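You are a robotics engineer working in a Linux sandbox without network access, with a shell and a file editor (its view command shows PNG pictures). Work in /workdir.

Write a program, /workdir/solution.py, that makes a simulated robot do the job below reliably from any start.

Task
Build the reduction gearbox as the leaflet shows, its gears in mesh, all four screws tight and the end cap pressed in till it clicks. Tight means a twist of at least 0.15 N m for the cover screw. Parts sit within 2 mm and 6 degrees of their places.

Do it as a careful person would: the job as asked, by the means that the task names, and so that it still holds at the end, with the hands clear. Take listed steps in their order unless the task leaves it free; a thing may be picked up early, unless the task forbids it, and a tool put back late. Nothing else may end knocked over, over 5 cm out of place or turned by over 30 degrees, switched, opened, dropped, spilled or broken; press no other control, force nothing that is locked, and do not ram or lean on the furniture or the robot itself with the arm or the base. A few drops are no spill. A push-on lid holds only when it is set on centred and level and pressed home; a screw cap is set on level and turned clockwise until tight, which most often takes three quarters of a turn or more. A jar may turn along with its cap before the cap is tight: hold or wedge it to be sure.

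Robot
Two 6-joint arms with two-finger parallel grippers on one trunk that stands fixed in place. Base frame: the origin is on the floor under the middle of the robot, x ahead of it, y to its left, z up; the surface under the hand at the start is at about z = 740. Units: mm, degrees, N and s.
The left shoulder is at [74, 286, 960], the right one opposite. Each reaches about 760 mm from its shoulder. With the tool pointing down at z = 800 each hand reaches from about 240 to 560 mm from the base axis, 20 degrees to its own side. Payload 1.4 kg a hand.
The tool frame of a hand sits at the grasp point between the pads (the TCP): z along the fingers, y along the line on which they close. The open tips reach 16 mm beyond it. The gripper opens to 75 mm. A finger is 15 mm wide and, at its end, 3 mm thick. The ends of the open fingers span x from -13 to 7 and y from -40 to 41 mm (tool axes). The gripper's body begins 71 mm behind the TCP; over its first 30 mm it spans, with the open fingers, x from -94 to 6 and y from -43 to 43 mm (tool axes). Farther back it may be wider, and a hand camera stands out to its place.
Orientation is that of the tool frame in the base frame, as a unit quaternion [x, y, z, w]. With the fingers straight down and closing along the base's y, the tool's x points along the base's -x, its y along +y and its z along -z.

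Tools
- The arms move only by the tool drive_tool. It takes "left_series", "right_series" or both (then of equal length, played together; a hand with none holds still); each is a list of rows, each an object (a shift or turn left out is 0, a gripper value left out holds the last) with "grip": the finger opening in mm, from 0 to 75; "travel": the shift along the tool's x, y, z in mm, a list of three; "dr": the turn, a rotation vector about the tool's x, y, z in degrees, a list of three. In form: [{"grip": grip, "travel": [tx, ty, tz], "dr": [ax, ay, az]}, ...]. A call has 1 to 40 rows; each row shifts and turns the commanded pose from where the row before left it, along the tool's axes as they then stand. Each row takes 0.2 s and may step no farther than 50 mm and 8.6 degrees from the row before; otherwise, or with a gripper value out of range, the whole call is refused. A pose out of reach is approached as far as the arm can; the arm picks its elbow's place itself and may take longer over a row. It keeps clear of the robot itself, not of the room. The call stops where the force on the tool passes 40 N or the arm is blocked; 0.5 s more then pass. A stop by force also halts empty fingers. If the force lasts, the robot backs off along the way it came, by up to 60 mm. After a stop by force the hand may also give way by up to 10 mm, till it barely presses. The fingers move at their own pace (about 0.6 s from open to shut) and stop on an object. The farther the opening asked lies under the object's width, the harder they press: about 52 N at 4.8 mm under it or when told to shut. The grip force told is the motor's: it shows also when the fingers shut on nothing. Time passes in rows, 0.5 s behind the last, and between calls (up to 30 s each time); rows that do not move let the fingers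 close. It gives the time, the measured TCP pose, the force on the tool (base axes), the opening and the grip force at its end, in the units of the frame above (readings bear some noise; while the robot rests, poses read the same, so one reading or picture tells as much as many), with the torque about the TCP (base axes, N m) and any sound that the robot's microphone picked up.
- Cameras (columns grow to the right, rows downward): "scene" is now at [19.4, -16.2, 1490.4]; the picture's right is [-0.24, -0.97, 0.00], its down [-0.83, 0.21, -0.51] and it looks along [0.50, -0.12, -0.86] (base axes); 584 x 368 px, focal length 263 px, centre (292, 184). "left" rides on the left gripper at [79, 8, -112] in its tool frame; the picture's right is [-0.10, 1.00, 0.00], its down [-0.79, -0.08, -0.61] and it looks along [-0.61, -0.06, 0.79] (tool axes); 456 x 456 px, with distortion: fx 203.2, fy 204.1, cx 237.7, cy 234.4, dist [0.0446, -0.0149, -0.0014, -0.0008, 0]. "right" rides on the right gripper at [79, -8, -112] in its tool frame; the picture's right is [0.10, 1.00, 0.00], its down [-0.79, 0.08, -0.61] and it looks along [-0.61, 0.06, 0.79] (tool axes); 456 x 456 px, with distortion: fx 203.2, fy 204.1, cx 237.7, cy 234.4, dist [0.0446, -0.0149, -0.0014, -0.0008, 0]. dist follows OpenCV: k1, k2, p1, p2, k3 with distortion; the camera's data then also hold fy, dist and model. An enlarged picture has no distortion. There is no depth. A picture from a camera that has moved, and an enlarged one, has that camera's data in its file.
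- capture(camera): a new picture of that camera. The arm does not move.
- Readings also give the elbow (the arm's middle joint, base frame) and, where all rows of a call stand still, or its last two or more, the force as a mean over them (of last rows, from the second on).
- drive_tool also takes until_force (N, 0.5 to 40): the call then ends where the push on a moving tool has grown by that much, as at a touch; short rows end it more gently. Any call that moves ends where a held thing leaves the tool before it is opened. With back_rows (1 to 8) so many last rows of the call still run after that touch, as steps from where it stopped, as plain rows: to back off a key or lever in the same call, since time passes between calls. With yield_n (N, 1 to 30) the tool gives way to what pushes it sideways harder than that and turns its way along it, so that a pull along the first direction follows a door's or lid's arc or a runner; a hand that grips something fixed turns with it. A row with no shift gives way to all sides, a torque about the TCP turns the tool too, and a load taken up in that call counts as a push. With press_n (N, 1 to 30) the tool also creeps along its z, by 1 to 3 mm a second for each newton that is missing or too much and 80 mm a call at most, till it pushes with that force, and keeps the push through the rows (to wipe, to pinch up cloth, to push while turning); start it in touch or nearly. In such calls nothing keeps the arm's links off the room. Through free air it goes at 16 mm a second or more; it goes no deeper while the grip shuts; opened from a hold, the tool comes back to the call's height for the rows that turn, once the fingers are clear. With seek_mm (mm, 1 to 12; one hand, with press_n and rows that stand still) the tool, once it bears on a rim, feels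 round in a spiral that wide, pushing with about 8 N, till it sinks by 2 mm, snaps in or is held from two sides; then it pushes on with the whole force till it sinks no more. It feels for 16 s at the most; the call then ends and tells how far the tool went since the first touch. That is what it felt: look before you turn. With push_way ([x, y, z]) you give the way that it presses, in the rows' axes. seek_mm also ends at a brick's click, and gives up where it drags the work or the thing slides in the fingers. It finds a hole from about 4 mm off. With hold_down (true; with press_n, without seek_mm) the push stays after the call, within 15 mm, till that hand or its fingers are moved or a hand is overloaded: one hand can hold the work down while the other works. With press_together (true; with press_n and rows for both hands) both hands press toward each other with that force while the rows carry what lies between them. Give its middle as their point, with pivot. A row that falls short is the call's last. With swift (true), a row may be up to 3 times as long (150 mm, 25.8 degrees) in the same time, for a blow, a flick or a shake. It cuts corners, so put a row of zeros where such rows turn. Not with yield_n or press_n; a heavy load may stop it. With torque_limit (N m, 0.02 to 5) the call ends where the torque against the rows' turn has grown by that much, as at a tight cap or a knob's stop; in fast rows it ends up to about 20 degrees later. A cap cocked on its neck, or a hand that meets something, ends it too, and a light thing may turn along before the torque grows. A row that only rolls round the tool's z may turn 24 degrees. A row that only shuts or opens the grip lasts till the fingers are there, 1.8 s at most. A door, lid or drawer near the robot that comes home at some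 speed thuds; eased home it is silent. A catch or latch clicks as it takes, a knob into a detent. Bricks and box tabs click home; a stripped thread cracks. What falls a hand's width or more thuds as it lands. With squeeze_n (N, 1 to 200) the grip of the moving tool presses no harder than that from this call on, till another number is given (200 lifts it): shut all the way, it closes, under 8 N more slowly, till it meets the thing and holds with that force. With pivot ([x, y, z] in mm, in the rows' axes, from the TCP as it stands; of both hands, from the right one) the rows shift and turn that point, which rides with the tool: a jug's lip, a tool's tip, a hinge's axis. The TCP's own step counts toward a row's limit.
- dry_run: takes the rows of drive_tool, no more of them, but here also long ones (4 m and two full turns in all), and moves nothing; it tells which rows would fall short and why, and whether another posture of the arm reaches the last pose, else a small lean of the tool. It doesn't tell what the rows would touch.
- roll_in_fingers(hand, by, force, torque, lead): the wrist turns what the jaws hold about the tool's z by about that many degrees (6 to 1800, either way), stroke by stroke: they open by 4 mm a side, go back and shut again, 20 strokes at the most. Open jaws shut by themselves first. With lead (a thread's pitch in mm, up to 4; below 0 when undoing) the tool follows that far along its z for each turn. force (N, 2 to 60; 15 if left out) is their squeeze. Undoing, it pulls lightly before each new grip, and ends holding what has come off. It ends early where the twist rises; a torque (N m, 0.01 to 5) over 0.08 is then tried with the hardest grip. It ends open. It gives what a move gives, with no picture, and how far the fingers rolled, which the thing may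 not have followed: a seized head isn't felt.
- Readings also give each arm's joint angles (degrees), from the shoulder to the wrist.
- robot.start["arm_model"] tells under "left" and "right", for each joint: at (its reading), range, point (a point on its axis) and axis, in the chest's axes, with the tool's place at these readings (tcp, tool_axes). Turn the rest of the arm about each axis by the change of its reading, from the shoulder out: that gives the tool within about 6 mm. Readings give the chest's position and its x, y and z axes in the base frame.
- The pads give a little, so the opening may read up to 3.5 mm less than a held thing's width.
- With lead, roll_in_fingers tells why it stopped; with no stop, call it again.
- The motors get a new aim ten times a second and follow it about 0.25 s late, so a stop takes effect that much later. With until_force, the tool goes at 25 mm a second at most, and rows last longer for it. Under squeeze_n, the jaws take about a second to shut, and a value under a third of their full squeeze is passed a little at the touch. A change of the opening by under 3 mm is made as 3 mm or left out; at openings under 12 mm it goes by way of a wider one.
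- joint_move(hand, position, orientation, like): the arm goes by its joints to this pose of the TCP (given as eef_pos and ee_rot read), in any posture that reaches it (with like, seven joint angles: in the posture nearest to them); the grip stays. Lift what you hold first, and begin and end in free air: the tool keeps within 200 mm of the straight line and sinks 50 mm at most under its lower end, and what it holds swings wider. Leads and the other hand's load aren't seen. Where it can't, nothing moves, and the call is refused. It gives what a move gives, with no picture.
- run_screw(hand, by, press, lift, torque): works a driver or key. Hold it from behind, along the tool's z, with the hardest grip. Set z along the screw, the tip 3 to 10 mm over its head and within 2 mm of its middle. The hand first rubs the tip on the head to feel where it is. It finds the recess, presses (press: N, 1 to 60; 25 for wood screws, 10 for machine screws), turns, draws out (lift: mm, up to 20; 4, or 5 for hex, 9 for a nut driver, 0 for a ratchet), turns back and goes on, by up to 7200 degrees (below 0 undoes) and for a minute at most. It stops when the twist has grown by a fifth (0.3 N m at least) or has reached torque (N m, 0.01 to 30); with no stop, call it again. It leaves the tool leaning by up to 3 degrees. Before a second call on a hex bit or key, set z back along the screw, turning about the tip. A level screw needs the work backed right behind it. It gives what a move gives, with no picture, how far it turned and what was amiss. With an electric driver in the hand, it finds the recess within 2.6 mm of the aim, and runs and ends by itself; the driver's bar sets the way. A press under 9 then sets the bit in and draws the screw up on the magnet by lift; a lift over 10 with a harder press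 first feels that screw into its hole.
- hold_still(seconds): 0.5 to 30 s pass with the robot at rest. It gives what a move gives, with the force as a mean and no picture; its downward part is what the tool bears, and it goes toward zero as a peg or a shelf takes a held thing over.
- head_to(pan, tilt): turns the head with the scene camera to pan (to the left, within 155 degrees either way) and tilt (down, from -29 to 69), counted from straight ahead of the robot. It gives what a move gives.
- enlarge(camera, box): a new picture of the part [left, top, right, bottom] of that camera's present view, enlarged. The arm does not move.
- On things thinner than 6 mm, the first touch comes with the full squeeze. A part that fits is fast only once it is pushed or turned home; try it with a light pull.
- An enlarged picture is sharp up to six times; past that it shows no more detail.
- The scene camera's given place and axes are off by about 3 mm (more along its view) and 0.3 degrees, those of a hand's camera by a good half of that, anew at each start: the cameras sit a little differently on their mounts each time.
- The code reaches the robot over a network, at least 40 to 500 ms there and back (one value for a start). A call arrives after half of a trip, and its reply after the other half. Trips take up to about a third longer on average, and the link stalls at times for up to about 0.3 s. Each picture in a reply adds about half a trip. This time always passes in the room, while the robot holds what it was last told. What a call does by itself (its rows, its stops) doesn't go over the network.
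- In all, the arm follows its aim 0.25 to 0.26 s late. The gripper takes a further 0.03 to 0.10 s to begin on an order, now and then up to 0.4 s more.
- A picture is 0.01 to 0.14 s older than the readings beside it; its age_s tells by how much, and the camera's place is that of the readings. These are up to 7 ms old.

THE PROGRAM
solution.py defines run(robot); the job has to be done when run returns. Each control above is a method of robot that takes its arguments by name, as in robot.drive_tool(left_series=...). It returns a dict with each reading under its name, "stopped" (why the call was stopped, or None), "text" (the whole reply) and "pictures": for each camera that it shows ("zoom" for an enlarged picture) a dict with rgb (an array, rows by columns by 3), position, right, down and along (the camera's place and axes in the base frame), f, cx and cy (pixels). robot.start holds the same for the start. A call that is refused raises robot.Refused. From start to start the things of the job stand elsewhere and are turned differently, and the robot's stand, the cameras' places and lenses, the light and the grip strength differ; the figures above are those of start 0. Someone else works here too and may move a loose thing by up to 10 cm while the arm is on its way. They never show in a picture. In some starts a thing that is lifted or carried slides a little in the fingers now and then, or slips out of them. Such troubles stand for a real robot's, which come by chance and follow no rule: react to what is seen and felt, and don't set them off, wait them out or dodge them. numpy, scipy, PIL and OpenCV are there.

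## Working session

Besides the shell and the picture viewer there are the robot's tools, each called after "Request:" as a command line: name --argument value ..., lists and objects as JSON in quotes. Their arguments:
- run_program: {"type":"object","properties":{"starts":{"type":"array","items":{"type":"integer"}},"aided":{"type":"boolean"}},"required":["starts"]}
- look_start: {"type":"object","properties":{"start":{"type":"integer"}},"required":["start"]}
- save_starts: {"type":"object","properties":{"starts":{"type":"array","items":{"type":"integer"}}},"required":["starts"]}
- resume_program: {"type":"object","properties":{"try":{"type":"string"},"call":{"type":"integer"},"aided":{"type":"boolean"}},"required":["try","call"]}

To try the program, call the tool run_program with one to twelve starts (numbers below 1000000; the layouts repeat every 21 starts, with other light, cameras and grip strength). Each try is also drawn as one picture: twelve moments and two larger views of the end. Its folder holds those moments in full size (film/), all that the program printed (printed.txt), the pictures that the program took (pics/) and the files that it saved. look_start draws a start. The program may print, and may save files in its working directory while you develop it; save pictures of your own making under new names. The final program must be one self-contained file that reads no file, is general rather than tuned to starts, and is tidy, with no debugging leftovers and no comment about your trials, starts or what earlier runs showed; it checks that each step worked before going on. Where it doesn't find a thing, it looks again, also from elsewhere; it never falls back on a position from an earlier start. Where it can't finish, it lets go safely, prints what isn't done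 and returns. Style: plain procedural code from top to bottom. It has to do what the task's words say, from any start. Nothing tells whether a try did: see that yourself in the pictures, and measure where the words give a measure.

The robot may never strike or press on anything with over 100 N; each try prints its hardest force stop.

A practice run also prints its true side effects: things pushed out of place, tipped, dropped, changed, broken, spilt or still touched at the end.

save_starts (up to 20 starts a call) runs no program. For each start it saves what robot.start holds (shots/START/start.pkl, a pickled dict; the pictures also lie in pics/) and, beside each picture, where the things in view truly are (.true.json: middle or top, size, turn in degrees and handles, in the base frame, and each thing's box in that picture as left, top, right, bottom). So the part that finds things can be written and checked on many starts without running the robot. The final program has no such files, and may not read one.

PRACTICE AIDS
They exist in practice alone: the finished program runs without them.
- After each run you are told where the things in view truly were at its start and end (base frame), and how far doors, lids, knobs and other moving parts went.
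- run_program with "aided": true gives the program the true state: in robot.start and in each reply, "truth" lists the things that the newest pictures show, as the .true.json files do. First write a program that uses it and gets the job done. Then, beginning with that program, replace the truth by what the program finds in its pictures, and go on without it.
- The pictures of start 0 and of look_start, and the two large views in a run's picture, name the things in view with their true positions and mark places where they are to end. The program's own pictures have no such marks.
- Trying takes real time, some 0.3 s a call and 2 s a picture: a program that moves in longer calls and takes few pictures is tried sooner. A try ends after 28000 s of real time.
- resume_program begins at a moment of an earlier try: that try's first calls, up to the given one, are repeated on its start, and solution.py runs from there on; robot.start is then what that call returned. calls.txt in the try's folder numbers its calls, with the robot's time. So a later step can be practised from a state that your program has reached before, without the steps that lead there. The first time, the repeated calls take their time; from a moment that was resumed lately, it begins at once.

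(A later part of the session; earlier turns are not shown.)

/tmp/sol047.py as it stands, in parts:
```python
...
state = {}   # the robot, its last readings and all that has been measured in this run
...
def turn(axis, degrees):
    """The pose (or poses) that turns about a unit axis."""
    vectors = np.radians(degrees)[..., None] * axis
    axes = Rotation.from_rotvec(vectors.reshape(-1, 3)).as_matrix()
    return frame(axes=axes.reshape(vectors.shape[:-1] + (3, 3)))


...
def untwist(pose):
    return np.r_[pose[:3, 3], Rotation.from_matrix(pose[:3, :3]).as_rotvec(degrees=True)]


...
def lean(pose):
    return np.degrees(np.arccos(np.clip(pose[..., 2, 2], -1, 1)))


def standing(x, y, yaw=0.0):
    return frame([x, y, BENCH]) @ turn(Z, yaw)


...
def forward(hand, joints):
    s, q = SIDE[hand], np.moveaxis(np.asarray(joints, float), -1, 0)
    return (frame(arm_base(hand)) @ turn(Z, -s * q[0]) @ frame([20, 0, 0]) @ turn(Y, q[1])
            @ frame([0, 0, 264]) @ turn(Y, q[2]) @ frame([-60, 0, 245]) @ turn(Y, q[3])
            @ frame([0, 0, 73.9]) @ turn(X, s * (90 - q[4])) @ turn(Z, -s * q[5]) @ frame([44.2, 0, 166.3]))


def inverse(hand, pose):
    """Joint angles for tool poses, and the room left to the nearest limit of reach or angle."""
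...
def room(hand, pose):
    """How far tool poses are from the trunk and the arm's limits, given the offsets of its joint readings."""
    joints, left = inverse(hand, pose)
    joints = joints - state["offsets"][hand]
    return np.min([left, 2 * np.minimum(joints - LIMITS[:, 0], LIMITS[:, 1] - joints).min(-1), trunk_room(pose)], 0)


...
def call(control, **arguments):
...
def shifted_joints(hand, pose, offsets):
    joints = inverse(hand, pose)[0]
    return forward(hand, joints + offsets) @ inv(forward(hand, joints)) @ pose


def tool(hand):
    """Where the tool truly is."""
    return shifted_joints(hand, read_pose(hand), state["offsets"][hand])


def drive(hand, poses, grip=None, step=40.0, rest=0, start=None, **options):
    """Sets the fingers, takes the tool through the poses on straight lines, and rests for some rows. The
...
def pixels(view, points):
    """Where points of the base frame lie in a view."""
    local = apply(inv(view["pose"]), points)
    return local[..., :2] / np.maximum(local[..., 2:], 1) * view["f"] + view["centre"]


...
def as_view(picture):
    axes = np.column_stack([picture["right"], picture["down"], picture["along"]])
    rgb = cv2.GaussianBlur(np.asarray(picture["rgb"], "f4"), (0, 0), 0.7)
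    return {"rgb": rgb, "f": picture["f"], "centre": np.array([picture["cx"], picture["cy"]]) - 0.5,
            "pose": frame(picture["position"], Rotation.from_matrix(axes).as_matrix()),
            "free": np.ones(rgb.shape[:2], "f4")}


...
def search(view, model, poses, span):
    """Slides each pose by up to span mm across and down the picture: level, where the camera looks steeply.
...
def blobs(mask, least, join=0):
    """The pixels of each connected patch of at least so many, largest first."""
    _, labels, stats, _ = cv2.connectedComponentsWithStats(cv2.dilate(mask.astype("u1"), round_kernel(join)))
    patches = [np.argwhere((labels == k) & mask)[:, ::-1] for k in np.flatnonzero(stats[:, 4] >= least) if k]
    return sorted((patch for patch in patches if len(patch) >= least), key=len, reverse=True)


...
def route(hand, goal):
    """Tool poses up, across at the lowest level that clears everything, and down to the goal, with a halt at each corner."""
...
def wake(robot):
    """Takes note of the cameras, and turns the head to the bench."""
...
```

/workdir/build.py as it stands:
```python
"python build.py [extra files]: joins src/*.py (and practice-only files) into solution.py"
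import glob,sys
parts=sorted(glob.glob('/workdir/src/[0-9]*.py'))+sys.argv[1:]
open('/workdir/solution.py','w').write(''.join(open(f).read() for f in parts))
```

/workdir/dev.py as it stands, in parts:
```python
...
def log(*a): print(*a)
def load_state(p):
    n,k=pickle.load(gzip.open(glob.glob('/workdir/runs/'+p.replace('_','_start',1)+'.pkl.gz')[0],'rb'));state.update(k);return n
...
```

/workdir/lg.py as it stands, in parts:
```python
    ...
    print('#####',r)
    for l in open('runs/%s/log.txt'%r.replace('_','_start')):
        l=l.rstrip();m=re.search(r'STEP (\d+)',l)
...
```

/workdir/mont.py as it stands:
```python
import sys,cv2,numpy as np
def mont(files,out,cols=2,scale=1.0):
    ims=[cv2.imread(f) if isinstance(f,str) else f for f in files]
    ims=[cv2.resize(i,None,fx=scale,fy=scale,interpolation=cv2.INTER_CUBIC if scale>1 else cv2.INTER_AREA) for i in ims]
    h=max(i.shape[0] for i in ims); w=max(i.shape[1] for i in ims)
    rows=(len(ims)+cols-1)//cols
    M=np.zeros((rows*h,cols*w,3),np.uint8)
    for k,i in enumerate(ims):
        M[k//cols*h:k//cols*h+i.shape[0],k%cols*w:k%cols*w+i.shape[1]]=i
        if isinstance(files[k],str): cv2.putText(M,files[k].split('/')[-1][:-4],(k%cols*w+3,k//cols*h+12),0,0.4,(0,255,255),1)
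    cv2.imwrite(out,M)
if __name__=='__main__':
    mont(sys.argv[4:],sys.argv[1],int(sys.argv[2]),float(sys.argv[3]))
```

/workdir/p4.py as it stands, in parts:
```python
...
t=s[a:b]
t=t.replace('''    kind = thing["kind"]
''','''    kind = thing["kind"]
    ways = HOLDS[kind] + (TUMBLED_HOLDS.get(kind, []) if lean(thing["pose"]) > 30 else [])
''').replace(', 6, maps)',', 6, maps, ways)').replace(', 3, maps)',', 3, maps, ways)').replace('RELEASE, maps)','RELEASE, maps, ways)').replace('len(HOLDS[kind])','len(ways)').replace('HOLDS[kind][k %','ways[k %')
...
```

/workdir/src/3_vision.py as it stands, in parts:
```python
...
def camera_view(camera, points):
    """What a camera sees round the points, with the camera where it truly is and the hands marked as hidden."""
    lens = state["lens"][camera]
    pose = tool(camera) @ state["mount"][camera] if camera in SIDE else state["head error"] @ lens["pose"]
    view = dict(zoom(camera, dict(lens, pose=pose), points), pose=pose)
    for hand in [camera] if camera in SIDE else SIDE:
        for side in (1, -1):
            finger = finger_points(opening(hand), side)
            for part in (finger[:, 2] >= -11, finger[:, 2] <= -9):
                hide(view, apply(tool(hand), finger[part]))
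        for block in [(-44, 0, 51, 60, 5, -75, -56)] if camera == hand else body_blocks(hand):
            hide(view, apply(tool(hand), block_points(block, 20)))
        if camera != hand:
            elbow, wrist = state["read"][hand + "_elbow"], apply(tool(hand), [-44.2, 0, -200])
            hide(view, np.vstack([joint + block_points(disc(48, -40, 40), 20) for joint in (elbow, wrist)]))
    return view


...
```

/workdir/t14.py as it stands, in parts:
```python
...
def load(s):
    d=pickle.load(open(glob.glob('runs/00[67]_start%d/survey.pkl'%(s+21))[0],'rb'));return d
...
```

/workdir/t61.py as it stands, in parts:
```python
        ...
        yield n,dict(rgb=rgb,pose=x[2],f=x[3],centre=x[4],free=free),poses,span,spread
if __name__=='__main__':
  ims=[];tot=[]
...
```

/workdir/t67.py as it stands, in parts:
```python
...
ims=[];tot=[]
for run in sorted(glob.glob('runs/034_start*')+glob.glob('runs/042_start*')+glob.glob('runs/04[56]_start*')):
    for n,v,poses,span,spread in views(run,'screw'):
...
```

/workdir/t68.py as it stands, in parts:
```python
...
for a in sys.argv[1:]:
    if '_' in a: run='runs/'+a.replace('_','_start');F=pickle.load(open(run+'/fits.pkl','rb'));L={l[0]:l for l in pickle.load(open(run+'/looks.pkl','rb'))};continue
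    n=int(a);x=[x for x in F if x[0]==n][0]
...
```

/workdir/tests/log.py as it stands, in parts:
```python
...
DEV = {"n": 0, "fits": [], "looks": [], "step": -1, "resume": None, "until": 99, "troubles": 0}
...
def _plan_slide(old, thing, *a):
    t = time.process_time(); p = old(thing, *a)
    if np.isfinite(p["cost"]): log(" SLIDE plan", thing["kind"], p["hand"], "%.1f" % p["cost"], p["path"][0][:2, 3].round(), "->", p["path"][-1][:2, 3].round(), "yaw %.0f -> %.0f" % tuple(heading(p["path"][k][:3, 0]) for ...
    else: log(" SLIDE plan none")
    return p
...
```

```bash
cd /workdir && head -5 runs/050_start155/log.txt | cut -c1-200; cat > t70.py <<'E'
from dev import *
import re
rows=[]
for run in sorted(glob.glob('runs/04[27]_start*')+glob.glob('runs/034_start*')):
    try: F=pickle.load(open(run+'/fits.pkl','rb'));L=pickle.load(open(run+'/looks.pkl','rb'))
    except Exception: continue
    load_state(run[5:].replace('_start','_')+'/step1')
    lg={int(m[1]):(m[2],m[3],float(m[4]),m[5]) for m in re.finditer(r'\[(\d+) \d+s\]\s+look (\w) (\w+) q (\S+) (.*)',open(run+'/log.txt').read())}
    first={}
    for x in F: first.setdefault(x[0],x)
    for n,poses,_ in L:
        if n not in lg or lg[n][0]=='s' or n not in first: continue
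        hand='left' if lg[n][0]=='l' else 'right'
        T=first[n][2]@inv(state['mount'][hand]);j=inverse(hand,T)[0]-state['offsets'][hand]
        if j[2]<42: rows.append((j[2],run[5:],n,hand[0],'tilt %.0f'%(180-lean(T)),j.round(),lg[n][1:]))
for r in sorted(rows,key=lambda r:r[0])[:90]: print('%.1f'%r[0],*r[1:])
print(len(rows))
E
python t70.py | cut -c1-190
```

```text
[126 236s] read [-0.4, 66.5, 0.0, 28.4, 44.9, 76.1, -26.0] [ 4.32 -0.73  3.23] room 5.3
[133 238s] e 30 28.0/-11.1 24.0/-11.4 18.0/-11.5 151.0/-11.5 |237.8 94.0/-11.4 91.0/-11.3 [-0.4, 66.5, 0.0, 28.4, 45.5, 76.1, -26.0] [693.8, 282.9, 893.7]
[135 245s] read [-0.5, 64.4, 0.0, 32.8, 42.6, 76.3, -26.3] [-0.88  1.43  1.49] room 3.0
[142 247s] e 26 127.0/-11.3 121.0/-11.3 115.0/-11.3 109.0/-11.3 |246.8 87.0/-11.1 86.0/-11.1 [-0.5, 64.5, 0.0, 32.5, 42.8, 76.3, -26.3] [694.0, 285.2, 895.3]
[144 255s] read [-0.4, 67.0, 0.0, 26.7, 45.0, 76.3, -26.3] [4.49 0.04 7.89] room 1.4
14.3 047_start162 606 r tilt 48 [ 3. 88. 14. 32. 81. -9.] ('screw', 0.8, '[ 1.2 -1.  -3.4  0.2  0.5 -0. ]')
15.8 047_start162 604 r tilt 46 [  3.  88.  16.  32.  81. -10.] ('screw', 0.79, '[-0.5 -0.2  2.4 -0.5 -1.3 -0. ]')
16.9 047_start162 101 l tilt 20 [47. 74. 17. 68. 86.  0.] ('gearbox', 0.89, '[-0.5 -2.4  1.6 -0.1  0.1  0.1]')
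16.9 047_start162 102 l tilt 20 [47. 74. 17. 68. 86.  0.] ('bearing', 1.0, '[-0.7  0.8 -6.3  0.6 -0.2  0. ]')
17.9 047_start162 601 r tilt 46 [ 3. 87. 18. 31. 81. -9.] ('screw', 0.27, 'None')
17.9 047_start162 602 r tilt 46 [ 3. 87. 18. 31. 81. -9.] ('screw', 0.79, '[-0.5  0.9 -2.7  0.1  0.9  0. ]')
18.0 047_start162 742 r tilt 46 [ 3. 87. 18. 31. 82. -9.] ('screw', 0.86, '[-0.9 -0.2 -1.6  0.9 -2.1  0. ]')
18.2 047_start155 144 l tilt 35 [ -1.  74.  18.  51.  76. -26.] ('cluster', 0.09, 'None')
19.8 047_start147 272 r tilt 34 [ -2.  78.  20.  75. 123.  70.] ('cover', 0.25, 'None')
19.8 034_start110 682 r tilt 41 [ 55.  83.  20.  73. 129. -99.] ('gearbox', 0.86, '[0.3 0.9 1.6 0.5 0.4 0.1]')
20.1 034_start110 456 l tilt 49 [ 0. 87. 20. 26. 90.  0.] ('bearing', 0.86, '[-3.4 -0.2  2.5  0.  -0.6 -0. ]')
20.6 034_start110 678 r tilt 42 [ 55.  83.  21.  72. 129. -99.] ('gearbox', 0.86, '[-0.2  0.3  1.5  0.4  0.4  0.2]')
20.7 034_start110 675 r tilt 41 [ 55.  80.  21.  74. 129. -99.] ('gearbox', 0.88, '[-0.9  0.1  1.3  0.4  0.3  0. ]')
20.7 034_start110 676 r tilt 41 [ 55.  80.  21.  74. 129. -99.] ('gearbox', 0.88, '[-0.3  0.8  1.3  0.7  0.4 -0.2]')
21.4 047_start163 704 r tilt 42 [ 10.  81.  21.  74.  48. -83.] ('screw', 0.07, 'None')
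21.4 047_start163 705 r tilt 42 [ 10.  81.  21.  74.  48. -83.] ('screw', 1.0, '[11.7 12.1 -3.6  0.9  0.1 -0. ]')
23.4 047_start162 273 r tilt 36 [-11.  80.  23.  52. 113.  37.] ('cover', 0.89, '[ 0.3 -0.  -0.  -0.  -0.   0. ]')
24.0 047_start162 271 r tilt 36 [-11.  79.  24.  52. 113.  37.] ('cover', 0.9, '[-1.2  0.4 -2.7  0.1  0.4  0.1]')
24.4 034_start110 671 r tilt 41 [ 55.  79.  24.  71. 129. -99.] ('screw', 1.0, '[-0.1  0.   0.  -0.   0.   0. ]')
24.4 034_start110 672 r tilt 41 [ 55.  79.  24.  71. 129. -99.] ('gearbox', 0.9, '[-0.1 -0.5  2.2  0.8  0.3 -0.5]')
24.4 034_start110 673 r tilt 41 [ 55.  79.  24.  71. 129. -99.] ('gearbox', 0.87, '[-0.2  0.7  2.2  0.7  0.3  0. ]')
25.0 034_start110 454 l tilt 49 [ 0. 84. 25. 23. 90. -0.] ('bearing', 1.0, '[ 1.7  0.5 -1.3 -0.   0.4  0. ]')
25.1 042_start139 317 l tilt 42 [24. 79. 25. 34. 85. -2.] ('bearing', 1.0, '[ 2.9  1.4  0.3 -0.1 -0.2 -0. ]')
25.2 034_start110 680 r tilt 42 [ 55.  80.  25.  69. 129. -99.] ('gearbox', 0.88, '[ 0.4  0.9  2.1  0.6  0.3 -0. ]')
25.9 047_start147 762 r tilt 45 [-15.  80.  26.  57. 131.  53.] ('screw', 0.93, '[-0.2 -1.2  0.1 -0.  -0.1  0. ]')
27.3 047_start162 269 r tilt 35 [-11.  74.  27.  54. 113.  37.] ('cover', 0.86, '[ 6.1 -5.6  3.8 -0.8 -0.5 -0.2]')
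27.3 047_start162 86 l tilt 20 [47. 71. 27. 61. 86. -0.] ('bearing', 0.91, '[-0.  -0.2 -0.2 -0.1 -0.1 -0. ]')
27.3 047_start162 87 l tilt 20 [47. 71. 27. 61. 86. -0.] ('gearbox', 0.83, '[-1.2 -0.4  1.1 -0.3  0.1  0.2]')
27.3 047_start162 88 l tilt 20 [47. 71. 27. 61. 86. -0.] ('gearbox', 0.82, '[-0.1 -0.2  1.1 -0.3  0.1 -0. ]')
27.3 047_start162 89 l tilt 20 [47. 71. 27. 61. 86. -0.] ('gearbox', 0.82, '[-0.1 -0.2  1.1 -0.3  0.1 -0. ]')
27.6 034_start107 245 r tilt 42 [-2. 80. 28. 31. 86. -2.] ('cover', 0.89, '[-0.5 -0.1 -0.9 -0.   0.2  0. ]')
27.7 047_start162 214 l tilt 50 [ 6. 72. 28. 30. 91.  6.] ('pinion', 0.89, '[ 3.1  3.8 -3.   0.6 -0.1 -0. ]')
27.8 034_start107 241 r tilt 42 [-2. 77. 28. 35. 85. -2.] ('cover', 0.87, '[ 1.5 -3.9 -0.1  0.1 -0.  -0. ]')
28.1 034_start113 135 l tilt 37 [ 2. 73. 28. 37. 91.  2.] ('cluster', 0.2, 'None')
28.2 047_start147 758 r tilt 44 [-16.  79.  28.  56. 130.  53.] ('screw', 0.96, '[-2.5 -2.  -0.5  0.1  0.9  0. ]')
28.7 034_start107 243 r tilt 42 [-2. 79. 29. 31. 86. -2.] ('cover', 0.9, '[ 0.2 -0.8  1.6 -0.2 -0.2 -0.2]')
29.1 047_start149 216 r tilt 42 [-2. 79. 29. 31. 86. -2.] ('cover', 0.91, '[ 0.  -0.1 -0.2  0.1 -0.1  0.1]')
29.3 047_start147 760 r tilt 45 [-15.  79.  29.  54. 131.  53.] ('screw', 0.96, '[ 1.8 -0.4  2.1 -0.2  0.1  0. ]')
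29.3 034_start110 452 l tilt 49 [ 0. 82. 29. 21. 90. -0.] ('bearing', 1.0, '[ 2.5 -0.6 -0.8 -0.1  0.2  0. ]')
29.6 047_start155 127 l tilt 36 [ 2. 69. 30. 40. 90.  3.] ('cluster', 0.26, 'None')
30.1 047_start147 756 r tilt 41 [-15.  74.  30.  59. 127.  52.] ('screw', 0.9, '[-2.7  0.5 -5.7  2.2  1.9 -0. ]')
30.3 047_start163 702 r tilt 42 [ 10.  74.  30.  70.  49. -81.] ('screw', 0.83, '[ 1.3 -1.8  0.2 -2.  -0.4  1.6]')
30.4 047_start162 740 r tilt 48 [ 3. 77. 30. 26. 82. -9.] ('screw', 0.92, '[-0.6 -1.5  3.5 -0.1  1.1 -0. ]')
30.6 034_start110 450 l tilt 49 [ 1. 78. 31. 24. 90.  1.] ('bearing', 1.0, '[ 0.8  4.1 -2.9  0.4  0.1 -0. ]')
30.7 047_start159 323 l tilt 42 [22. 76. 31. 31. 83. -5.] ('bearing', 1.0, '[-2.   1.7 -3.4  0.3 -0.1 -0. ]')
30.9 047_start162 599 r tilt 48 [ 3. 77. 31. 27. 82. -9.] ('screw', 0.85, '[-0.4 -0.2  3.6 -0.1  1.2 -0. ]')
31.0 034_start106 244 r tilt 10 [  57.   66.   31.   79.  101. -101.] ('cover', 0.75, '[ 0.8  0.   0.7 -0.  -0.6 -0.1]')
31.1 047_start152 493 l tilt 55 [  3.  86.  31.  11.  73. -82.] ('bearing', 0.96, '[ 0.4  0.1 -0.4  0.   0.   0. ]')
31.6 047_start162 747 r tilt 48 [ 2. 81. 32. 22. 82. -8.] ('screw', 0.8, '[ 1.7  0.8 -2.6 -0.1  1.4 -0. ]')
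31.8 047_start147 736 r tilt 43 [-16.  74.  32.  56. 128.  57.] ('screw', 0.82, '[-3.  -1.8  0.9 -4.8 -1.1  1.7]')
31.8 042_start127 242 r tilt 11 [ 58.  66.  32.  78. 101. -99.] ('cover', 0.78, '[ 0.6 -0.1  1.   0.  -0.8 -0.5]')
32.0 047_start163 861 r tilt 27 [ 7. 75. 32. 70. 64. 97.] ('screw', 0.87, '[ 3.4 -1.7 -2.  -0.3 -0.4 -1.6]')
32.0 047_start162 216 l tilt 50 [ 5. 73. 32. 24. 92.  6.] ('pinion', 0.76, '[ 0.1 -0.5  1.2  0.1 -0.2  0. ]')
32.5 042_start139 319 l tilt 42 [24. 79. 33. 26. 85. -3.] ('bearing', 0.99, '[-1.1  0.9 -2.6  0.1  0.1  0. ]')
33.0 047_start163 707 r tilt 44 [ 10.  76.  33.  65.  46. -84.] ('screw', 0.0, 'None')
33.0 047_start163 708 r tilt 44 [ 10.  76.  33.  65.  46. -84.] ('screw', 0.03, 'None')
33.1 034_start110 438 l tilt 55 [  2.  85.  33.  10.  73. -83.] ('bearing', 0.96, '[-0.1  0.2 -0.1 -0.   0.1  0. ]')
33.2 047_start162 744 r tilt 51 [ 3. 79. 33. 19. 82. -9.] ('screw', 0.02, 'None')
33.2 047_start162 745 r tilt 51 [ 3. 79. 33. 19. 82. -9.] ('screw', 0.84, '[-0.9 -1.3  4.3 -0.  -0.5 -0. ]')
33.8 047_start149 214 r tilt 42 [-2. 73. 34. 31. 86. -2.] ('cover', 0.93, '[ 3.7 -2.7 -0.3 -0.2 -0.1  0. ]')
33.9 042_start135 321 r tilt 28 [ -4.  70.  34.  61.  68. -50.] ('cover', 0.91, '[-0.2 -0.4  5.  -0.4 -3.9  0.4]')
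34.1 047_start162 130 l tilt 28 [26. 71. 34. 46. 85. -1.] ('bearing', 1.0, '[-0.1 -0.8 -2.   0.2  0.   0. ]')
34.2 034_start104 222 r tilt 20 [ -7.  69.  34.  66. 110.  66.] ('cover', 0.79, '[-5.6 -5.2 -0.  -0.2  0.6 -0.1]')
34.4 034_start110 436 l tilt 55 [  3.  84.  34.   9.  73. -83.] ('bearing', 0.98, '[ 0.   3.2 -0.1  0.1  0.1 -0. ]')
34.4 034_start110 434 l tilt 55 [  3.  82.  34.  12.  73. -82.] ('bearing', 1.0, '[ 0.9  1.  -2.6  0.4 -0.   0. ]')
34.4 034_start101 371 l tilt 42 [14. 74. 34. 27. 89. -4.] ('bearing', 1.0, '[ 2.3  3.  -3.   0.4 -0.  -0. ]')
34.4 034_start101 377 l tilt 42 [14. 78. 34. 24. 89. -4.] ('bearing', 0.98, '[ 0.5 -1.7  1.1 -0.  -0.2 -0. ]')
34.4 047_start162 765 r tilt 55 [ 3. 81. 34. 11. 88. -3.] ('screw', 0.64, '[ 0.2  0.1  0.3  0.5 -1.   0. ]')
34.5 047_start152 491 l tilt 55 [  3.  84.  34.  10.  73. -82.] ('bearing', 0.99, '[ 0.1 -0.3  0.4  0.2 -0.  -0. ]')
34.6 047_start147 742 r tilt 44 [-17.  76.  35.  50. 129.  56.] ('screw', 0.79, '[ 0.7 -0.6  1.9  0.5  0.1  0. ]')
34.7 047_start166 164 l tilt 50 [ 7. 68. 35. 26. 97.  4.] ('output', 0.93, '[ 1.8  1.8 -2.1  0.7 -0.2 -0. ]')
34.8 047_start162 763 r tilt 55 [ 3. 81. 35. 12. 88. -3.] ('screw', 0.67, '[-0.3 -0.5 -0.3 -0.2  0.3 -0. ]')
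34.8 034_start114 333 r tilt 35 [-19.  70.  35.  52.  64. -43.] ('cover', 0.92, '[-1.5 -3.8 -0.9 -0.3  0.3  0.1]')
35.0 034_start104 224 r tilt 20 [ -7.  72.  35.  61. 110.  66.] ('cover', 0.87, '[-0.2  0.3  0.5 -0.4 -0.2 -0. ]')
35.1 042_start146 194 r tilt 20 [ -7.  68.  35.  65. 109.  66.] ('cover', 0.85, '[-6.9 -3.6 -0.6 -0.3  0.8 -0.2]')
35.2 034_start101 375 l tilt 42 [14. 77. 35. 23. 89. -5.] ('bearing', 0.98, '[ 0.6 -1.9  0.9 -0.  -0.1 -0. ]')
35.5 042_start126 115 l tilt 28 [ 31.  70.  35.  54. 103.  29.] ('bearing', 1.0, '[ 2.2 -0.3 -1.   0.  -0.1  0. ]')
35.6 047_start150 80 l tilt 20 [44. 64. 36. 61. 97. 27.] ('gearbox', 0.86, '[ 0.9 -1.  -0.  -0.3  0.1 -0.2]')
35.6 047_start150 81 l tilt 20 [44. 64. 36. 61. 97. 27.] ('bearing', 1.0, '[-0.6  0.2 -5.3  0.5  0.6  0. ]')
35.6 047_start162 91 l tilt 19 [47. 72. 36. 52. 86.  0.] ('gearbox', 0.87, '[-1.   1.2  1.  -0.1  0.3 -0.1]')
35.7 042_start141 139 l tilt 28 [26. 71. 36. 45. 85. -1.] ('bearing', 1.0, '[ 1.   0.1 -2.4  0.2 -0.1 -0. ]')
36.0 042_start141 143 l tilt 28 [26. 74. 36. 41. 85. -1.] ('bearing', 0.99, '[-0.7 -1.4  0.9  0.   0.1  0. ]')
36.1 047_start162 132 l tilt 28 [26. 74. 36. 41. 85. -1.] ('bearing', 0.98, '[-0.2 -0.8 -0.1  0.   0.1 -0. ]')
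36.1 042_start141 145 l tilt 28 [26. 74. 36. 42. 86. -1.] ('bearing', 1.0, '[ 0.1 -0.3 -0.8  0.  -0.1 -0. ]')
36.6 047_start162 93 l tilt 20 [47. 72. 37. 51. 86.  0.] ('gearbox', 0.91, '[-0.9  0.3  1.1 -0.2  0.3 -0.2]')
36.6 034_start113 410 r tilt 28 [ 30.  66.  37.  62.  66. -61.] ('screw', 0.72, '[ 0.7  1.1  0.3  0.  -0.  -0. ]')
36.8 047_start149 559 l tilt 22 [ 27.  65.  37.  74. 112.  82.] ('screw', 0.85, '[-2.6 -0.9  0.1  0.1 -0.  -0. ]')
36.9 047_start164 577 l tilt 42 [13. 76. 37. 22. 89. -4.] ('bearing', 0.99, '[-0.   0.  -0.4  0.1  0.1 -0. ]')
36.9 047_start162 97 l tilt 21 [47. 71. 37. 51. 86.  0.] ('gearbox', 0.86, '[-0.6  0.3  1.3 -0.2  0.3  0.2]')
36.9 042_start141 141 l tilt 28 [26. 73. 37. 42. 85. -1.] ('bearing', 1.0, '[-0.5 -0.9  0.4  0.1  0.   0. ]')
233
```

```bash
cd /workdir && cat > tests/e.py <<'E'
DEV["resume"] = ("047_start155", 5)
def watch(hand, what, n=7):
    out = []
    for k in range(n):
        p = call("capture", camera=hand)["pictures"][hand]
        rgb = cv2.GaussianBlur(np.asarray(p["rgb"], "f4"), (0, 0), 1.5)
        m = (rgb[..., 0] > 1.3 * rgb[..., 1]) & (rgb[..., 1] > 1.3 * rgb[..., 2]) & (rgb[..., 0] > 40)
        m[:, :150] = m[300:] = False
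        b = blobs(m, 30, 4)
        v = as_view(p); v["pose"] = tool(hand) @ state["mount"][hand]
        exp = pixels(v, np.array([691, 288, 772.]))
        r = state["read"]
        out.append("%s e%.0f F%.0f" % ((b[0].mean(0) - exp)[1].round() if b else None, r[hand + "_joint angles"][3], r[hand + "_contact_force"][0]))
        call("hold_still", seconds=0.5)
    log(what, " | ".join(out))
def run(robot):
    wake(robot)
    state["parked"] = {"right"}
    hand = "left"; start = tool(hand)
    def back(): drive(hand, route(hand, start), step=30, grip=75); drive(hand, route(hand, start), step=30, grip=75)
    for e, sh, pitch in ((42, 62, 140), (36, 64, 140), (31, 66, 140), (26, 68, 140), (26, 76, 128), (26, 62, 160), (31, 60, 160)):
        goal = forward(hand, np.array([-0.5, sh, e, pitch - sh - e, 90, 0]) + state["offsets"][hand])
        drive(hand, route(hand, goal), step=45, grip=60, rest=1); log("read", state["read"]["left_joint angles"], goal[:3, 3].round(), "room %.1f" % room(hand, goal)); watch(hand, "e %d" % e)
        back()
    print(open("log.txt").read()[-3000:])
E
python build.py tests/log.py tests/e.py
```

```text
(no output)
```

Request:
resume_program --try "047_start155" --call 141

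```text
start 155: the program ran to its end; ended at 349 s after 119 calls; force stops 2, the hardest at 40 N; side effects: none; picture: runs/051_start155/film.png
truly, at the start (base frame, mm): gearbox housing middle [443.0, 28.0, 769.0], turned -39.0 degrees; sealed bearing middle [538.0, 268.0, 744.0], turned 107.0 degrees; sealed bearing middle [609.0, 38.0, 744.0], turned 50.0 degrees; sealed bearing middle [445.0, 190.0, 744.0], turned 0.0 degrees; sealed bearing middle [497.0, 220.0, 744.0], turned 102.0 degrees; sealed bearing middle [394.0, 218.0, 744.0], turned -80.0 degrees; sealed bearing middle [664.0, 408.0, 744.0], turned 107.0 degrees; output shaft middle [452.0, 312.0, 780.0], turned -165.0 degrees; cluster gear shaft middle [703.0, 283.0, 768.0], turned -173.0 degrees; input pinion shaft middle [502.0, 197.0, 757.0], turned -90.0 degrees; gearbox cover middle [578.0, -262.0, 749.0], turned 95.0 degrees; end cap middle [524.0, -121.0, 746.0], turned 67.0 degrees; cover screw middle [451.0, -111.0, 745.0], turned -30.0 degrees; cover screw middle [400.0, -228.0, 756.0], turned -90.0 degrees; cover screw middle [333.0, -273.0, 745.0], turned 138.0 degrees; cover screw middle [501.0, -408.0, 745.0], turned 115.0 degrees
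truly, at the end (base frame, mm): gearbox housing middle [443.0, 28.0, 769.0], turned -39.0 degrees; sealed bearing middle [538.0, 268.0, 744.0], turned 107.0 degrees; sealed bearing middle [443.0, 28.0, 751.0], turned 42.0 degrees; sealed bearing middle [478.0, -1.0, 751.0], turned -38.0 degrees; sealed bearing middle [497.0, 220.0, 744.0], turned 102.0 degrees; sealed bearing middle [664.0, 408.0, 744.0], turned 107.0 degrees; output shaft middle [408.0, 57.0, 788.0], turned 156.0 degrees; cluster gear shaft middle [696.0, 283.0, 768.0], turned -173.0 degrees; input pinion shaft middle [502.0, 197.0, 757.0], turned -90.0 degrees; gearbox cover middle [578.0, -262.0, 749.0], turned 95.0 degrees; end cap middle [524.0, -121.0, 746.0], turned 67.0 degrees; leaflet middle [811.0, 9.0, 873.0], turned -99.0 degrees
[126 236s] read [-0.5, 61.9, 0.0, 42.2, 35.7, 89.9, 0.3] [669. 317. 851.] room 15.8
[140 244s] e 42 -14.0 e42 F-8 | -14.0 e42 F-8 | -14.0 e42 F-7 | -14.0 e42 F-6 | -14.0 e42 F-6 | -14.0 e42 F-5 | -14.0 e42 F-4
[143 253s] read [-0.4, 64.5, 0.0, 35.5, 40.4, 90.1, 0.3] [673. 317. 860.] room 9.9
[157 262s] e 36 12.0 e36 F1 | -10.0 e35 F-1 | -10.0 e35 F-1 | -10.0 e35 F-1 | -11.0 e35 F-1 | -11.0 e35 F1 | -11.0 e35 F0
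[160 270s] read [-0.7, 66.2, 0.0, 30.8, 42.6, 90.0, 0.4] [676. 317. 865.] room 6.0
[174 278s] e 31 52.0 e31 F-9 | -9.0 e31 F-9 | -8.0 e30 F-8 | -9.0 e30 F-8 | -8.0 e30 F-7 | -8.0 e30 F-6 | -8.0 e30 F-7
[177 287s] read [-0.5, 66.8, 0.0, 27.1, 44.1, 89.9, -0.1] [678. 317. 870.] room 3.0
[191 296s] e 26 65.0 e27 F-9 | 38.0 e27 F-9 | -2.0 e27 F-18 | -3.0 e27 F-18 | -3.0 e27 F-18 | -3.0 e27 F-18 | -3.0 e27 F-19
[192 296s] STOP stopped in row 1 (left hand): the force on the tool passed its limit at 40 N (the readings
[192 296s]    SHORT [-173.    8.   62.] at [672. 318. 859.] 9
[194 303s] read [-0.5, 75.2, 0.0, 26.6, 23.9, 90.1, 0.4] [735. 319. 825.] room 3.0
[198 306s] STOP stopped (left hand): the force on the tool passed its limit at 40 N (the readings are from
[208 312s] e 26 111.0 e27 F-6 | 59.0 e27 F-10 | -55.0 e29 F9 | -26.0 e29 F-5 | -26.0 e29 F-5 | -26.0 e29 F-5 | -27.0 e29 F-4
[211 321s] read [-0.6, 60.1, 0.0, 29.3, 69.2, 90.0, 0.0] [579. 315. 899.] room 3.0
[225 329s] e 26 33.0 e29 F-9 | 6.0 e29 F-9 | -6.0 e29 F-7 | -6.0 e29 F-6 | -6.0 e29 F-7 | -6.0 e29 F-6 | -6.0 e29 F-6
[228 336s] read [-0.5, 59.7, 0.0, 31.6, 67.7, 89.9, 0.1] [578. 315. 894.] room 6.0
[242 344s] e 31 29.0 e32 F-9 | -8.0 e32 F-7 | -8.0 e31 F-8 | -8.0 e31 F-7 | -8.0 e31 F-6 | -8.0 e31 F-6 | -8.0 e31 F-6
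```

```bash
cd /workdir && cat > t70.py <<'E'
from dev import *
import re
rows=[]
for run in sorted(glob.glob('runs/04[27]_start*')+glob.glob('runs/034_start*')):
    try: F=pickle.load(open(run+'/fits.pkl','rb'));L=pickle.load(open(run+'/looks.pkl','rb'))
    except Exception: continue
    load_state(run[5:].replace('_start','_')+'/step1')
    lg={int(m[1]):(m[2],m[3],float(m[4]),m[5]) for m in re.finditer(r'\[(\d+) \d+s\]\s+look (\w) (\w+) q (\S+) (.*)',open(run+'/log.txt').read())}
    first={}
    for x in F: first.setdefault(x[0],x)
    for n,poses,_ in L:
        if n not in lg or lg[n][0]=='s' or n not in first: continue
        hand='left' if lg[n][0]=='l' else 'right'
        T=first[n][2]@inv(state['mount'][hand]);j,r=inverse(hand,T)
        U=inv(state['head error'])@T;r2=inverse(hand,U)[1]
        if min(r,r2)<9 and j[2]<50: rows.append((r2,'%.1f'%r,run[5:],n,hand[0],'tilt %.0f'%(180-lean(T)),(U-T)[:3,3].round(),lg[n][1:]))
for r in sorted(rows,key=lambda r:r[0])[:75]: print('%.1f'%r[0],*r[1:])
print(len(rows))
E
python t70.py | cut -c1-170
```

```text
-16.3 0.4 047_start155 144 l tilt 35 [ 19. -14.  -3.] ('cluster', 0.09, 'None')
-12.3 5.1 047_start155 127 l tilt 36 [ 19. -14.  -3.] ('cluster', 0.26, 'None')
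-9.1 4.4 034_start113 135 l tilt 37 [13.  0. -9.] ('cluster', 0.2, 'None')
-9.0 9.7 047_start155 136 l tilt 0 [ 16. -11.  -3.] ('gearbox', 0.74, '[-0.1 -0.6 -2.3  0.8 -0.2 -0.2]')
-9.0 9.7 047_start155 137 l tilt 0 [ 16. -11.  -3.] ('cluster', 0.2, 'None')
-9.0 9.7 047_start155 138 l tilt 0 [ 16. -11.  -3.] ('cluster', 0.27, 'None')
-6.0 13.5 047_start155 59 l tilt 28 [ 17. -13.  -3.] ('bearing', 0.98, '[ 0.6  0.2  0.8 -0.  -0.  -0. ]')
-5.5 13.6 047_start155 57 l tilt 28 [ 17. -13.  -3.] ('bearing', 1.0, '[ 1.5 -0.4 -3.9  0.2  0.1 -0. ]')
-5.2 11.2 047_start155 153 l tilt 0 [ 16. -11.  -3.] ('gearbox', 0.74, '[-0.3 -1.  -2.3  0.6 -0.2 -0.2]')
-5.2 11.2 047_start155 154 l tilt 0 [ 16. -11.  -3.] ('cluster', 0.19, 'None')
-5.2 11.2 047_start155 155 l tilt 0 [ 16. -11.  -3.] ('cluster', 0.32, 'None')
-3.2 9.7 042_start146 194 r tilt 20 [15.  4. -9.] ('cover', 0.85, '[-6.9 -3.6 -0.6 -0.3  0.8 -0.2]')
-1.7 11.7 042_start146 196 r tilt 21 [15.  5. -9.] ('cover', 0.88, '[ 0.2  0.9 -0.2 -0.2 -0.3 -0. ]')
-1.4 9.1 034_start104 222 r tilt 20 [11. 12.  1.] ('cover', 0.79, '[-5.6 -5.2 -0.  -0.2  0.6 -0.1]')
-1.1 12.2 034_start113 133 l tilt 36 [14.  0. -9.] ('cluster', 0.89, '[ 2.   3.1 -2.8  1.3  2.1 -0. ]')
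-0.9 8.8 034_start101 377 l tilt 42 [  8. -19.   4.] ('bearing', 0.98, '[ 0.5 -1.7  1.1 -0.  -0.2 -0. ]')
-0.8 0.2 047_start162 101 l tilt 20 [-7. -8. -3.] ('gearbox', 0.89, '[-0.5 -2.4  1.6 -0.1  0.1  0.1]')
-0.8 0.2 047_start162 102 l tilt 20 [-7. -8. -3.] ('bearing', 1.0, '[-0.7  0.8 -6.3  0.6 -0.2  0. ]')
-0.7 8.8 034_start101 371 l tilt 42 [  7. -18.   4.] ('bearing', 1.0, '[ 2.3  3.  -3.   0.4 -0.  -0. ]')
-0.7 9.8 034_start104 224 r tilt 20 [11. 12.  1.] ('cover', 0.87, '[-0.2  0.3  0.5 -0.4 -0.2 -0. ]')
-0.2 9.5 034_start101 375 l tilt 42 [  8. -19.   4.] ('bearing', 0.98, '[ 0.6 -1.9  0.9 -0.  -0.1 -0. ]')
1.0 13.9 047_start155 170 l tilt 0 [ 16. -11.  -3.] ('gearbox', 0.74, '[-0.3 -0.8 -2.5  0.6 -0.2 -0.2]')
1.0 13.9 047_start155 171 l tilt 0 [ 16. -11.  -3.] ('cluster', 0.21, 'None')
1.0 13.9 047_start155 172 l tilt 0 [ 16. -11.  -3.] ('cluster', 0.28, 'None')
1.7 10.8 034_start113 410 r tilt 28 [11.  2. -8.] ('screw', 0.72, '[ 0.7  1.1  0.3  0.  -0.  -0. ]')
1.9 6.8 042_start127 242 r tilt 11 [2. 4. 3.] ('cover', 0.78, '[ 0.6 -0.1  1.   0.  -0.8 -0.5]')
1.9 11.6 034_start101 373 l tilt 42 [  8. -19.   4.] ('bearing', 0.96, '[-1.2  0.4 -1.6  0.2  0.1 -0. ]')
1.9 11.2 034_start113 479 r tilt 28 [11.  2. -8.] ('screw', 0.65, '[-0.6 -3.  -0.1 -0.  -0.1 -0. ]')
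2.1 11.4 034_start113 451 r tilt 28 [11.  2. -8.] ('screw', 0.76, '[-0.8 -0.9 -0.3 -0.1  0.  -0. ]')
2.1 2.6 042_start139 317 l tilt 42 [-0. -3.  1.] ('bearing', 1.0, '[ 2.9  1.4  0.3 -0.1 -0.2 -0. ]')
2.5 3.6 047_start162 86 l tilt 20 [-7. -8. -3.] ('bearing', 0.91, '[-0.  -0.2 -0.2 -0.1 -0.1 -0. ]')
2.5 3.6 047_start162 87 l tilt 20 [-7. -8. -3.] ('gearbox', 0.83, '[-1.2 -0.4  1.1 -0.3  0.1  0.2]')
2.5 3.6 047_start162 88 l tilt 20 [-7. -8. -3.] ('gearbox', 0.82, '[-0.1 -0.2  1.1 -0.3  0.1 -0. ]')
2.5 3.6 047_start162 89 l tilt 20 [-7. -8. -3.] ('gearbox', 0.82, '[-0.1 -0.2  1.1 -0.3  0.1 -0. ]')
2.7 12.0 034_start113 466 r tilt 28 [11.  2. -8.] ('screw', 0.6, '[ 0.3 -5.2 -0.1 -0.  -0.1  0. ]')
2.9 12.1 034_start113 415 r tilt 28 [11.  2. -8.] ('screw', 0.78, '[ 0.3 -2.  -0.2  0.   0.   0. ]')
3.1 12.4 034_start113 461 r tilt 28 [11.  2. -8.] ('screw', 0.77, '[-1.4  2.8  0.1 -0.  -0.   0. ]')
3.1 17.3 047_start166 291 r tilt 11 [18. 14. -6.] ('cover', 0.86, '[ 0.2 -0.4 -0.1 -0.4 -0.2 -0.1]')
3.3 12.5 034_start113 432 r tilt 28 [11.  2. -8.] ('screw', 0.84, '[ 0.1 -0.6 -0.3 -0.  -0.   0. ]')
3.6 13.3 047_start153 652 r tilt 15 [14. -6.  2.] ('screw', 0.74, '[-0.8 -0.8  0.   0.  -0.  -0. ]')
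3.7 12.9 034_start113 427 r tilt 28 [11.  2. -8.] ('screw', 0.84, '[ 0.4  0.2  0.   0.   0.  -0. ]')
3.7 3.8 047_start162 214 l tilt 50 [ -1. -13.  -5.] ('pinion', 0.89, '[ 3.1  3.8 -3.   0.6 -0.1 -0. ]')
3.8 6.3 034_start106 244 r tilt 10 [-0.  4. -5.] ('cover', 0.75, '[ 0.8  0.   0.7 -0.  -0.6 -0.1]')
3.8 13.0 034_start113 420 r tilt 28 [11.  2. -8.] ('screw', 0.88, '[-0.7 -0.6 -0.5 -0.1 -0.   0. ]')
3.9 13.1 034_start113 423 r tilt 28 [11.  2. -8.] ('screw', 0.84, '[-0.3  0.6 -0.3 -0.   0.  -0. ]')
4.1 13.3 034_start113 494 r tilt 28 [11.  2. -8.] ('screw', 0.91, '[ 1.1 -0.6  0.1  0.   0.  -0. ]')
4.3 13.5 034_start113 447 r tilt 28 [11.  2. -8.] ('screw', 0.82, '[ 0.4 -0.6 -0.   0.  -0.  -0. ]')
4.3 13.6 034_start113 489 r tilt 28 [11.  2. -8.] ('screw', 0.78, '[-1.   0.6  0.   0.   0.   0. ]')
4.4 21.2 047_start155 161 l tilt 35 [ 19. -14.  -4.] ('cluster', 0.38, 'None')
4.7 14.0 034_start113 442 r tilt 28 [11.  2. -8.] ('screw', 0.82, '[-0.2 -0.2  0.   0.  -0.  -0. ]')
4.8 19.0 047_start166 295 r tilt 11 [18. 14. -6.] ('cover', 0.89, '[-0.2 -1.5  1.7 -0.3  0.1  0.1]')
4.9 14.1 034_start113 471 r tilt 28 [11.  2. -8.] ('screw', 0.77, '[ 1.   1.3 -0.1  0.   0.   0. ]')
4.9 19.0 047_start166 293 r tilt 11 [18. 14. -6.] ('cover', 0.85, '[ 0.9  1.5 -1.2  0.  -0.   0.1]')
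5.0 5.5 047_start159 323 l tilt 42 [-2. -5.  2.] ('bearing', 1.0, '[-2.   1.7 -3.4  0.3 -0.1 -0. ]')
5.4 15.1 047_start153 679 r tilt 15 [14. -6.  2.] ('screw', 0.78, '[-0.2  1.1 -0.1  0.  -0.  -0. ]')
5.5 15.2 047_start153 669 r tilt 15 [14. -6.  2.] ('screw', 0.81, '[-0.1  0.2 -0.2 -0.   0.1  0. ]')
5.5 0.9 034_start110 682 r tilt 41 [-5. -1.  3.] ('gearbox', 0.86, '[0.3 0.9 1.6 0.5 0.4 0.1]')
5.6 14.9 034_start113 498 r tilt 28 [11.  2. -8.] ('screw', 0.8, '[ 0.  -0.6 -0.1 -0.   0.  -0. ]')
5.7 1.1 034_start110 675 r tilt 41 [-6. -1.  3.] ('gearbox', 0.88, '[-0.9  0.1  1.3  0.4  0.3  0. ]')
5.7 1.1 034_start110 676 r tilt 41 [-6. -1.  3.] ('gearbox', 0.88, '[-0.3  0.8  1.3  0.7  0.4 -0.2]')
5.8 1.1 034_start110 678 r tilt 42 [-5. -1.  3.] ('gearbox', 0.86, '[-0.2  0.3  1.5  0.4  0.4  0.2]')
5.8 10.7 047_start164 577 l tilt 42 [  4. -11.  -5.] ('bearing', 0.99, '[-0.   0.  -0.4  0.1  0.1 -0. ]')
5.9 15.1 034_start113 437 r tilt 28 [11.  2. -8.] ('screw', 0.8, '[0.2 1.1 0.3 0.  0.  0. ]')
5.9 15.2 034_start113 475 r tilt 28 [11.  2. -8.] ('screw', 0.72, '[-0.1  1.5  0.1 -0.   0.  -0. ]')
6.0 8.4 042_start130 673 r tilt 20 [ 8.  4. -4.] ('screw', 0.83, '[-0.5  6.1  1.1  7.   0.7 -0. ]')
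6.0 15.7 047_start153 661 r tilt 15 [14. -6.  2.] ('screw', 0.76, '[ 0.3  0.  -0.1  0.   0.  -0. ]')
6.2 15.4 034_start113 484 r tilt 28 [11.  2. -8.] ('screw', 0.88, '[ 0.4  2.4  0.1 -0.   0.   0. ]')
6.2 6.5 047_start162 216 l tilt 50 [ -1. -13.  -5.] ('pinion', 0.76, '[ 0.1 -0.5  1.2  0.1 -0.2  0. ]')
6.3 10.3 034_start113 144 l tilt 0 [12.  3. -7.] ('gearbox', 0.72, '[-2.5 -1.2  0.2  0.3  0.1 -0.3]')
6.3 10.3 034_start113 145 l tilt 0 [12.  3. -7.] ('cluster', 0.18, 'None')
6.3 10.3 034_start113 146 l tilt 0 [12.  3. -7.] ('cluster', 0.31, 'None')
6.3 16.0 047_start153 665 r tilt 15 [14. -6.  2.] ('screw', 0.69, '[ 0.4 -0.9 -0.   0.   0.   0. ]')
6.5 7.0 042_start139 319 l tilt 42 [-0. -3.  1.] ('bearing', 0.99, '[-1.1  0.9 -2.6  0.1  0.1  0. ]')
6.5 15.7 034_start113 456 r tilt 28 [11.  2. -8.] ('screw', 0.82, '[ 0.8  2.1  0.1 -0.   0.  -0. ]')
6.6 19.9 047_start166 289 r tilt 10 [18. 14. -6.] ('cover', 0.89, '[-5.9 -2.1 -4.5  1.3  0.8  0.1]')
143
```

```bash
cd /workdir && ls runs/047_start155 runs/047_start155/film | head -40; ls runs/047_start155/pics | grep -v zoom | head; cat runs/047_start155/pics/149_zoom.json; cat runs/047_start155/printed.txt | head; ls shots | head -30; python - <<'E'
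import pickle
d=pickle.load(open('/workdir/shots/0/start.pkl','rb'));print(d.keys());print(d['arm_model']['left'])
E
```

```text
runs/047_start155:
calls.txt
film
film.png
fits.pkl
log.txt
looks.pkl
pics
printed.txt
solution.py
step0.pkl.gz
step1.pkl.gz
step2.pkl.gz
step3.pkl.gz
step4.pkl.gz
step5.pkl.gz

runs/047_start155/film:
00_0s.png
01_23s.png
02_44s.png
03_75s.png
04_108s.png
05_127s.png
06_151s.png
07_178s.png
08_225s.png
09_315s.png
10_411s.png
11_467s.png
000_left.json
000_left.png
000_right.json
000_right.png
000_scene.json
000_scene.png
002_scene.json
002_scene.png
{"position": [568.5, 280.8, 900.3], "right": [0.0692, 0.9969, 0.0365], "down": [0.1906, -0.0491, 0.9804], "along": [0.9792, -0.0609, -0.1934], "f": 631.6, "cx": 226.8, "cy": 572.0, "age_s": 0.021}Stopped because the cluster can't be grasped where it lies. Not done: cluster gear, input pinion, cover, cover bearing, cover bearing, cover bearing, screw, screw, screw, screw, end cap.
0
1
10
11
12
13
14
15
16
17
18
19
2
3
4
5
6
7
8
9
dict_keys(['stopped', 'text', 'clock', 'left_eef_pos', 'left_ee_rot', 'left_contact_force', 'left_wrist_torque', 'left_opening', 'left_grip_force', 'left_joint angles', 'left_elbow', 'right_eef_pos', 'right_ee_rot', 'right_contact_force', 'right_wrist_torque', 'right_opening', 'right_grip_force', 'right_joint angles', 'right_elbow', 'chest position', 'chest axes', 'head pan, tilt', 'pictures', 'arm_model'])
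{'at': [44.25, 17.43, 0.0, 86.51, 76.0, 89.82, 44.06], 'range': [[-148.0, 173.0], [-88.0, 118.0], [0.0, 0.0], [2.0, 175.0], [-88.0, 88.0], [2.0, 178.0], [-118.0, 118.0]], 'point': [[60.0, 300.0, -40.9], [74.3, 286.0, 0.0], [74.3, 286.0, 0.0], [130.9, 230.9, 251.9], [311.6, 54.9, 251.1], [340.0, 27.3, 177.2], [311.7, 54.7, 141.8]], 'axis': [[0.0, 0.0, -1.0], [0.6977, 0.7164, 0.0], [0.0, 0.0, 0.0], [0.6977, 0.7164, 0.0], [0.6977, 0.7164, 0.0], [0.7164, -0.6977, 0.0011], [0.0014, 0.003, 1.0]], 'slides': [False, False, False, False, False, False, False], 'tcp': [267.5, 54.5, 10.9], 'tool_axes': [[-1.0, 0.0033, 0.0013], [0.0032, 1.0, -0.003], [-0.0014, -0.003, -1.0]]}
```

```bash
cd /workdir && cat > t71.py <<'E'
from dev import *
import re
def data(run):
    s=int(run.split('start')[1])%21
    if s==20: return None
    tr=[t for t in json.load(open(glob.glob('shots/%d/pics/*scene.true.json'%s)[0]))] if 0 else None
    j=json.load(open(glob.glob('shots/%d/**/*scene*.true.json'%s,recursive=True)[0]))
    j=j['things'] if isinstance(j,dict) and 'things' in j else j
    tr=[t for t in j if 'housing' in t['name']][0]
    txt=open(run+'/log.txt').read()
    if re.search(r'PICK housing',txt): return None
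    F=pickle.load(open(run+'/fits.pkl','rb'));load_state(run[5:].replace('_start','_')+'/step1')
    lg={int(m[1]):(m[2],m[3],float(m[4])) for m in re.finditer(r'\[(\d+) \d+s\]\s+look (\w) (\w+) q (\S+) (.*)',txt)}
    yaw=[v for k,v in tr.items() if 'turn' in k][0]
    H=standing(*tr['centre'][:2],yaw)
    if H[:3,0]@state['housing']['pose'][:3,0]<0: H=H@turn(Z,180)
    out=[];bestf={}
    for x in F:
        if x[0] in lg and lg[x[0]][1]=='gearbox' and lg[x[0]][0]!='s' and x[6]>.7 and x[6]>=bestf.get(x[0],[0]*7)[6]: bestf[x[0]]=x
    for n,x in bestf.items():
        hand='left' if lg[n][0]=='l' else 'right'
        T=x[2]@inv(state['mount'][hand]);R=shifted_joints(hand,T,-state['offsets'][hand])
        out.append((n,hand,R,H@inv(x[5])@T))
    return out
if __name__=='__main__':
  for run in sys.argv[1:]:
    d=data('runs/'+run.replace('_','_start'));print(run,state['offsets']);last=None
    for n,hand,R,T in d or []:
        j=inverse(hand,R)[0]
        if last is None or abs(j-last).max()>12: print(n,hand[0],j.round(),'dp',(T-R)[:3,3].round(1),'tool',untwist(inv(R)@T).round(1),'dq',(inverse(hand,T)[0]-j).round(1));last=j
E
python t71.py 047_155 047_147 047_157 | cut -c1-200
```

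```text
Traceback (most recent call last):
  File "/workdir/t71.py", line 27, in <module>
    d=data('runs/'+run.replace('_','_start'));print(run,state['offsets']);last=None
  File "/workdir/t71.py", line 14, in data
    yaw=[v for k,v in tr.items() if 'turn' in k][0]
        ~~~~~~~~~~~~~~~~~~~~~~~~~~~~~~~~~~~~~~~~^^^
IndexError: list index out of range
```

```bash
cd /workdir && f=$(find shots/8 -name "*scene*.true.json"); head -c 500 $f; echo; sed -i "s/yaw=\[v for k,v in tr.items() if 'turn' in k\]\[0\]/yaw=[v for k,v in tr.items() if 'turn' in k or 'yaw' in k][0]/" t71.py; python t71.py 047_155 047_147 047_157 | cut -c1-200
```

```text
{"time_s": 0.0, "things": [{"name": "gearbox housing", "centre": [443.0, 28.0, 769.0], "size": [188.0, 96.0, 57.0], "yaw": -39.0, "tilt": 0, "foot_top_z": [740.0, 797.0], "box": [257, 166, 322, 231]}, {"name": "sealed bearing", "centre": [538.0, 268.0, 744.0], "size": [28.0, 28.0, 8.0], "yaw": 107.0, "tilt": 0, "foot_top_z": [740.0, 748.0], "box": [213, 168, 222, 176]}, {"name": "sealed bearing", "centre": [609.0, 38.0, 744.0], "size": [28.0, 28.0, 8.0], "yaw": 50.0, "tilt": 0, "foot_top_z": [74
047_155 {'left': array([-0.98,  1.08,  0.19,  3.67, -0.05, -1.89]), 'right': array([ 0.18,  0.28,  0.92,  1.73, -0.25, -0.47])}
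40 l [37. 48. 70. 37. 89. -0.] dp [  2.8  15.7 -11.8] tool [11.5 14.2  7.5 -0.2  5.   1.2] dq [-1.4  4.1 -5.8  6.7 -0.2 -2.6]
64 l [ 37.  31. 101.  16.  88.  -1.] dp [ 9.5  9.7 -7. ] tool [ 2.4 13.6  6.5 -0.1  3.8  1.4] dq [-1.5  3.5 -5.3  5.6 -0.5 -2.9]
88 l [37. 47. 71. 57. 90. -1.] dp [ 2.3 14.9 -4.1] tool [ 7.6 13.2  3.6 -0.2  4.4  0.9] dq [-1.4  3.4 -4.6  5.6  0.3 -2.3]
136 l [36. 52. 44. 79. 90. 26.] dp [ 1.1 12.2 -4.9] tool [ 1.5 12.4  4.4 -2.7  3.9  0.9] dq [ -0.9   6.4 -10.4   8.6   0.7  -1.8]
047_147 {'left': array([-0.98,  1.08,  0.19,  3.67, -0.05, -1.89]), 'right': array([ 0.18,  0.28,  0.92,  1.73, -0.25, -0.47])}
047_157 {'left': array([-0.98,  1.08,  0.19,  3.67, -0.05, -1.89]), 'right': array([ 0.18,  0.28,  0.92,  1.73, -0.25, -0.47])}
```

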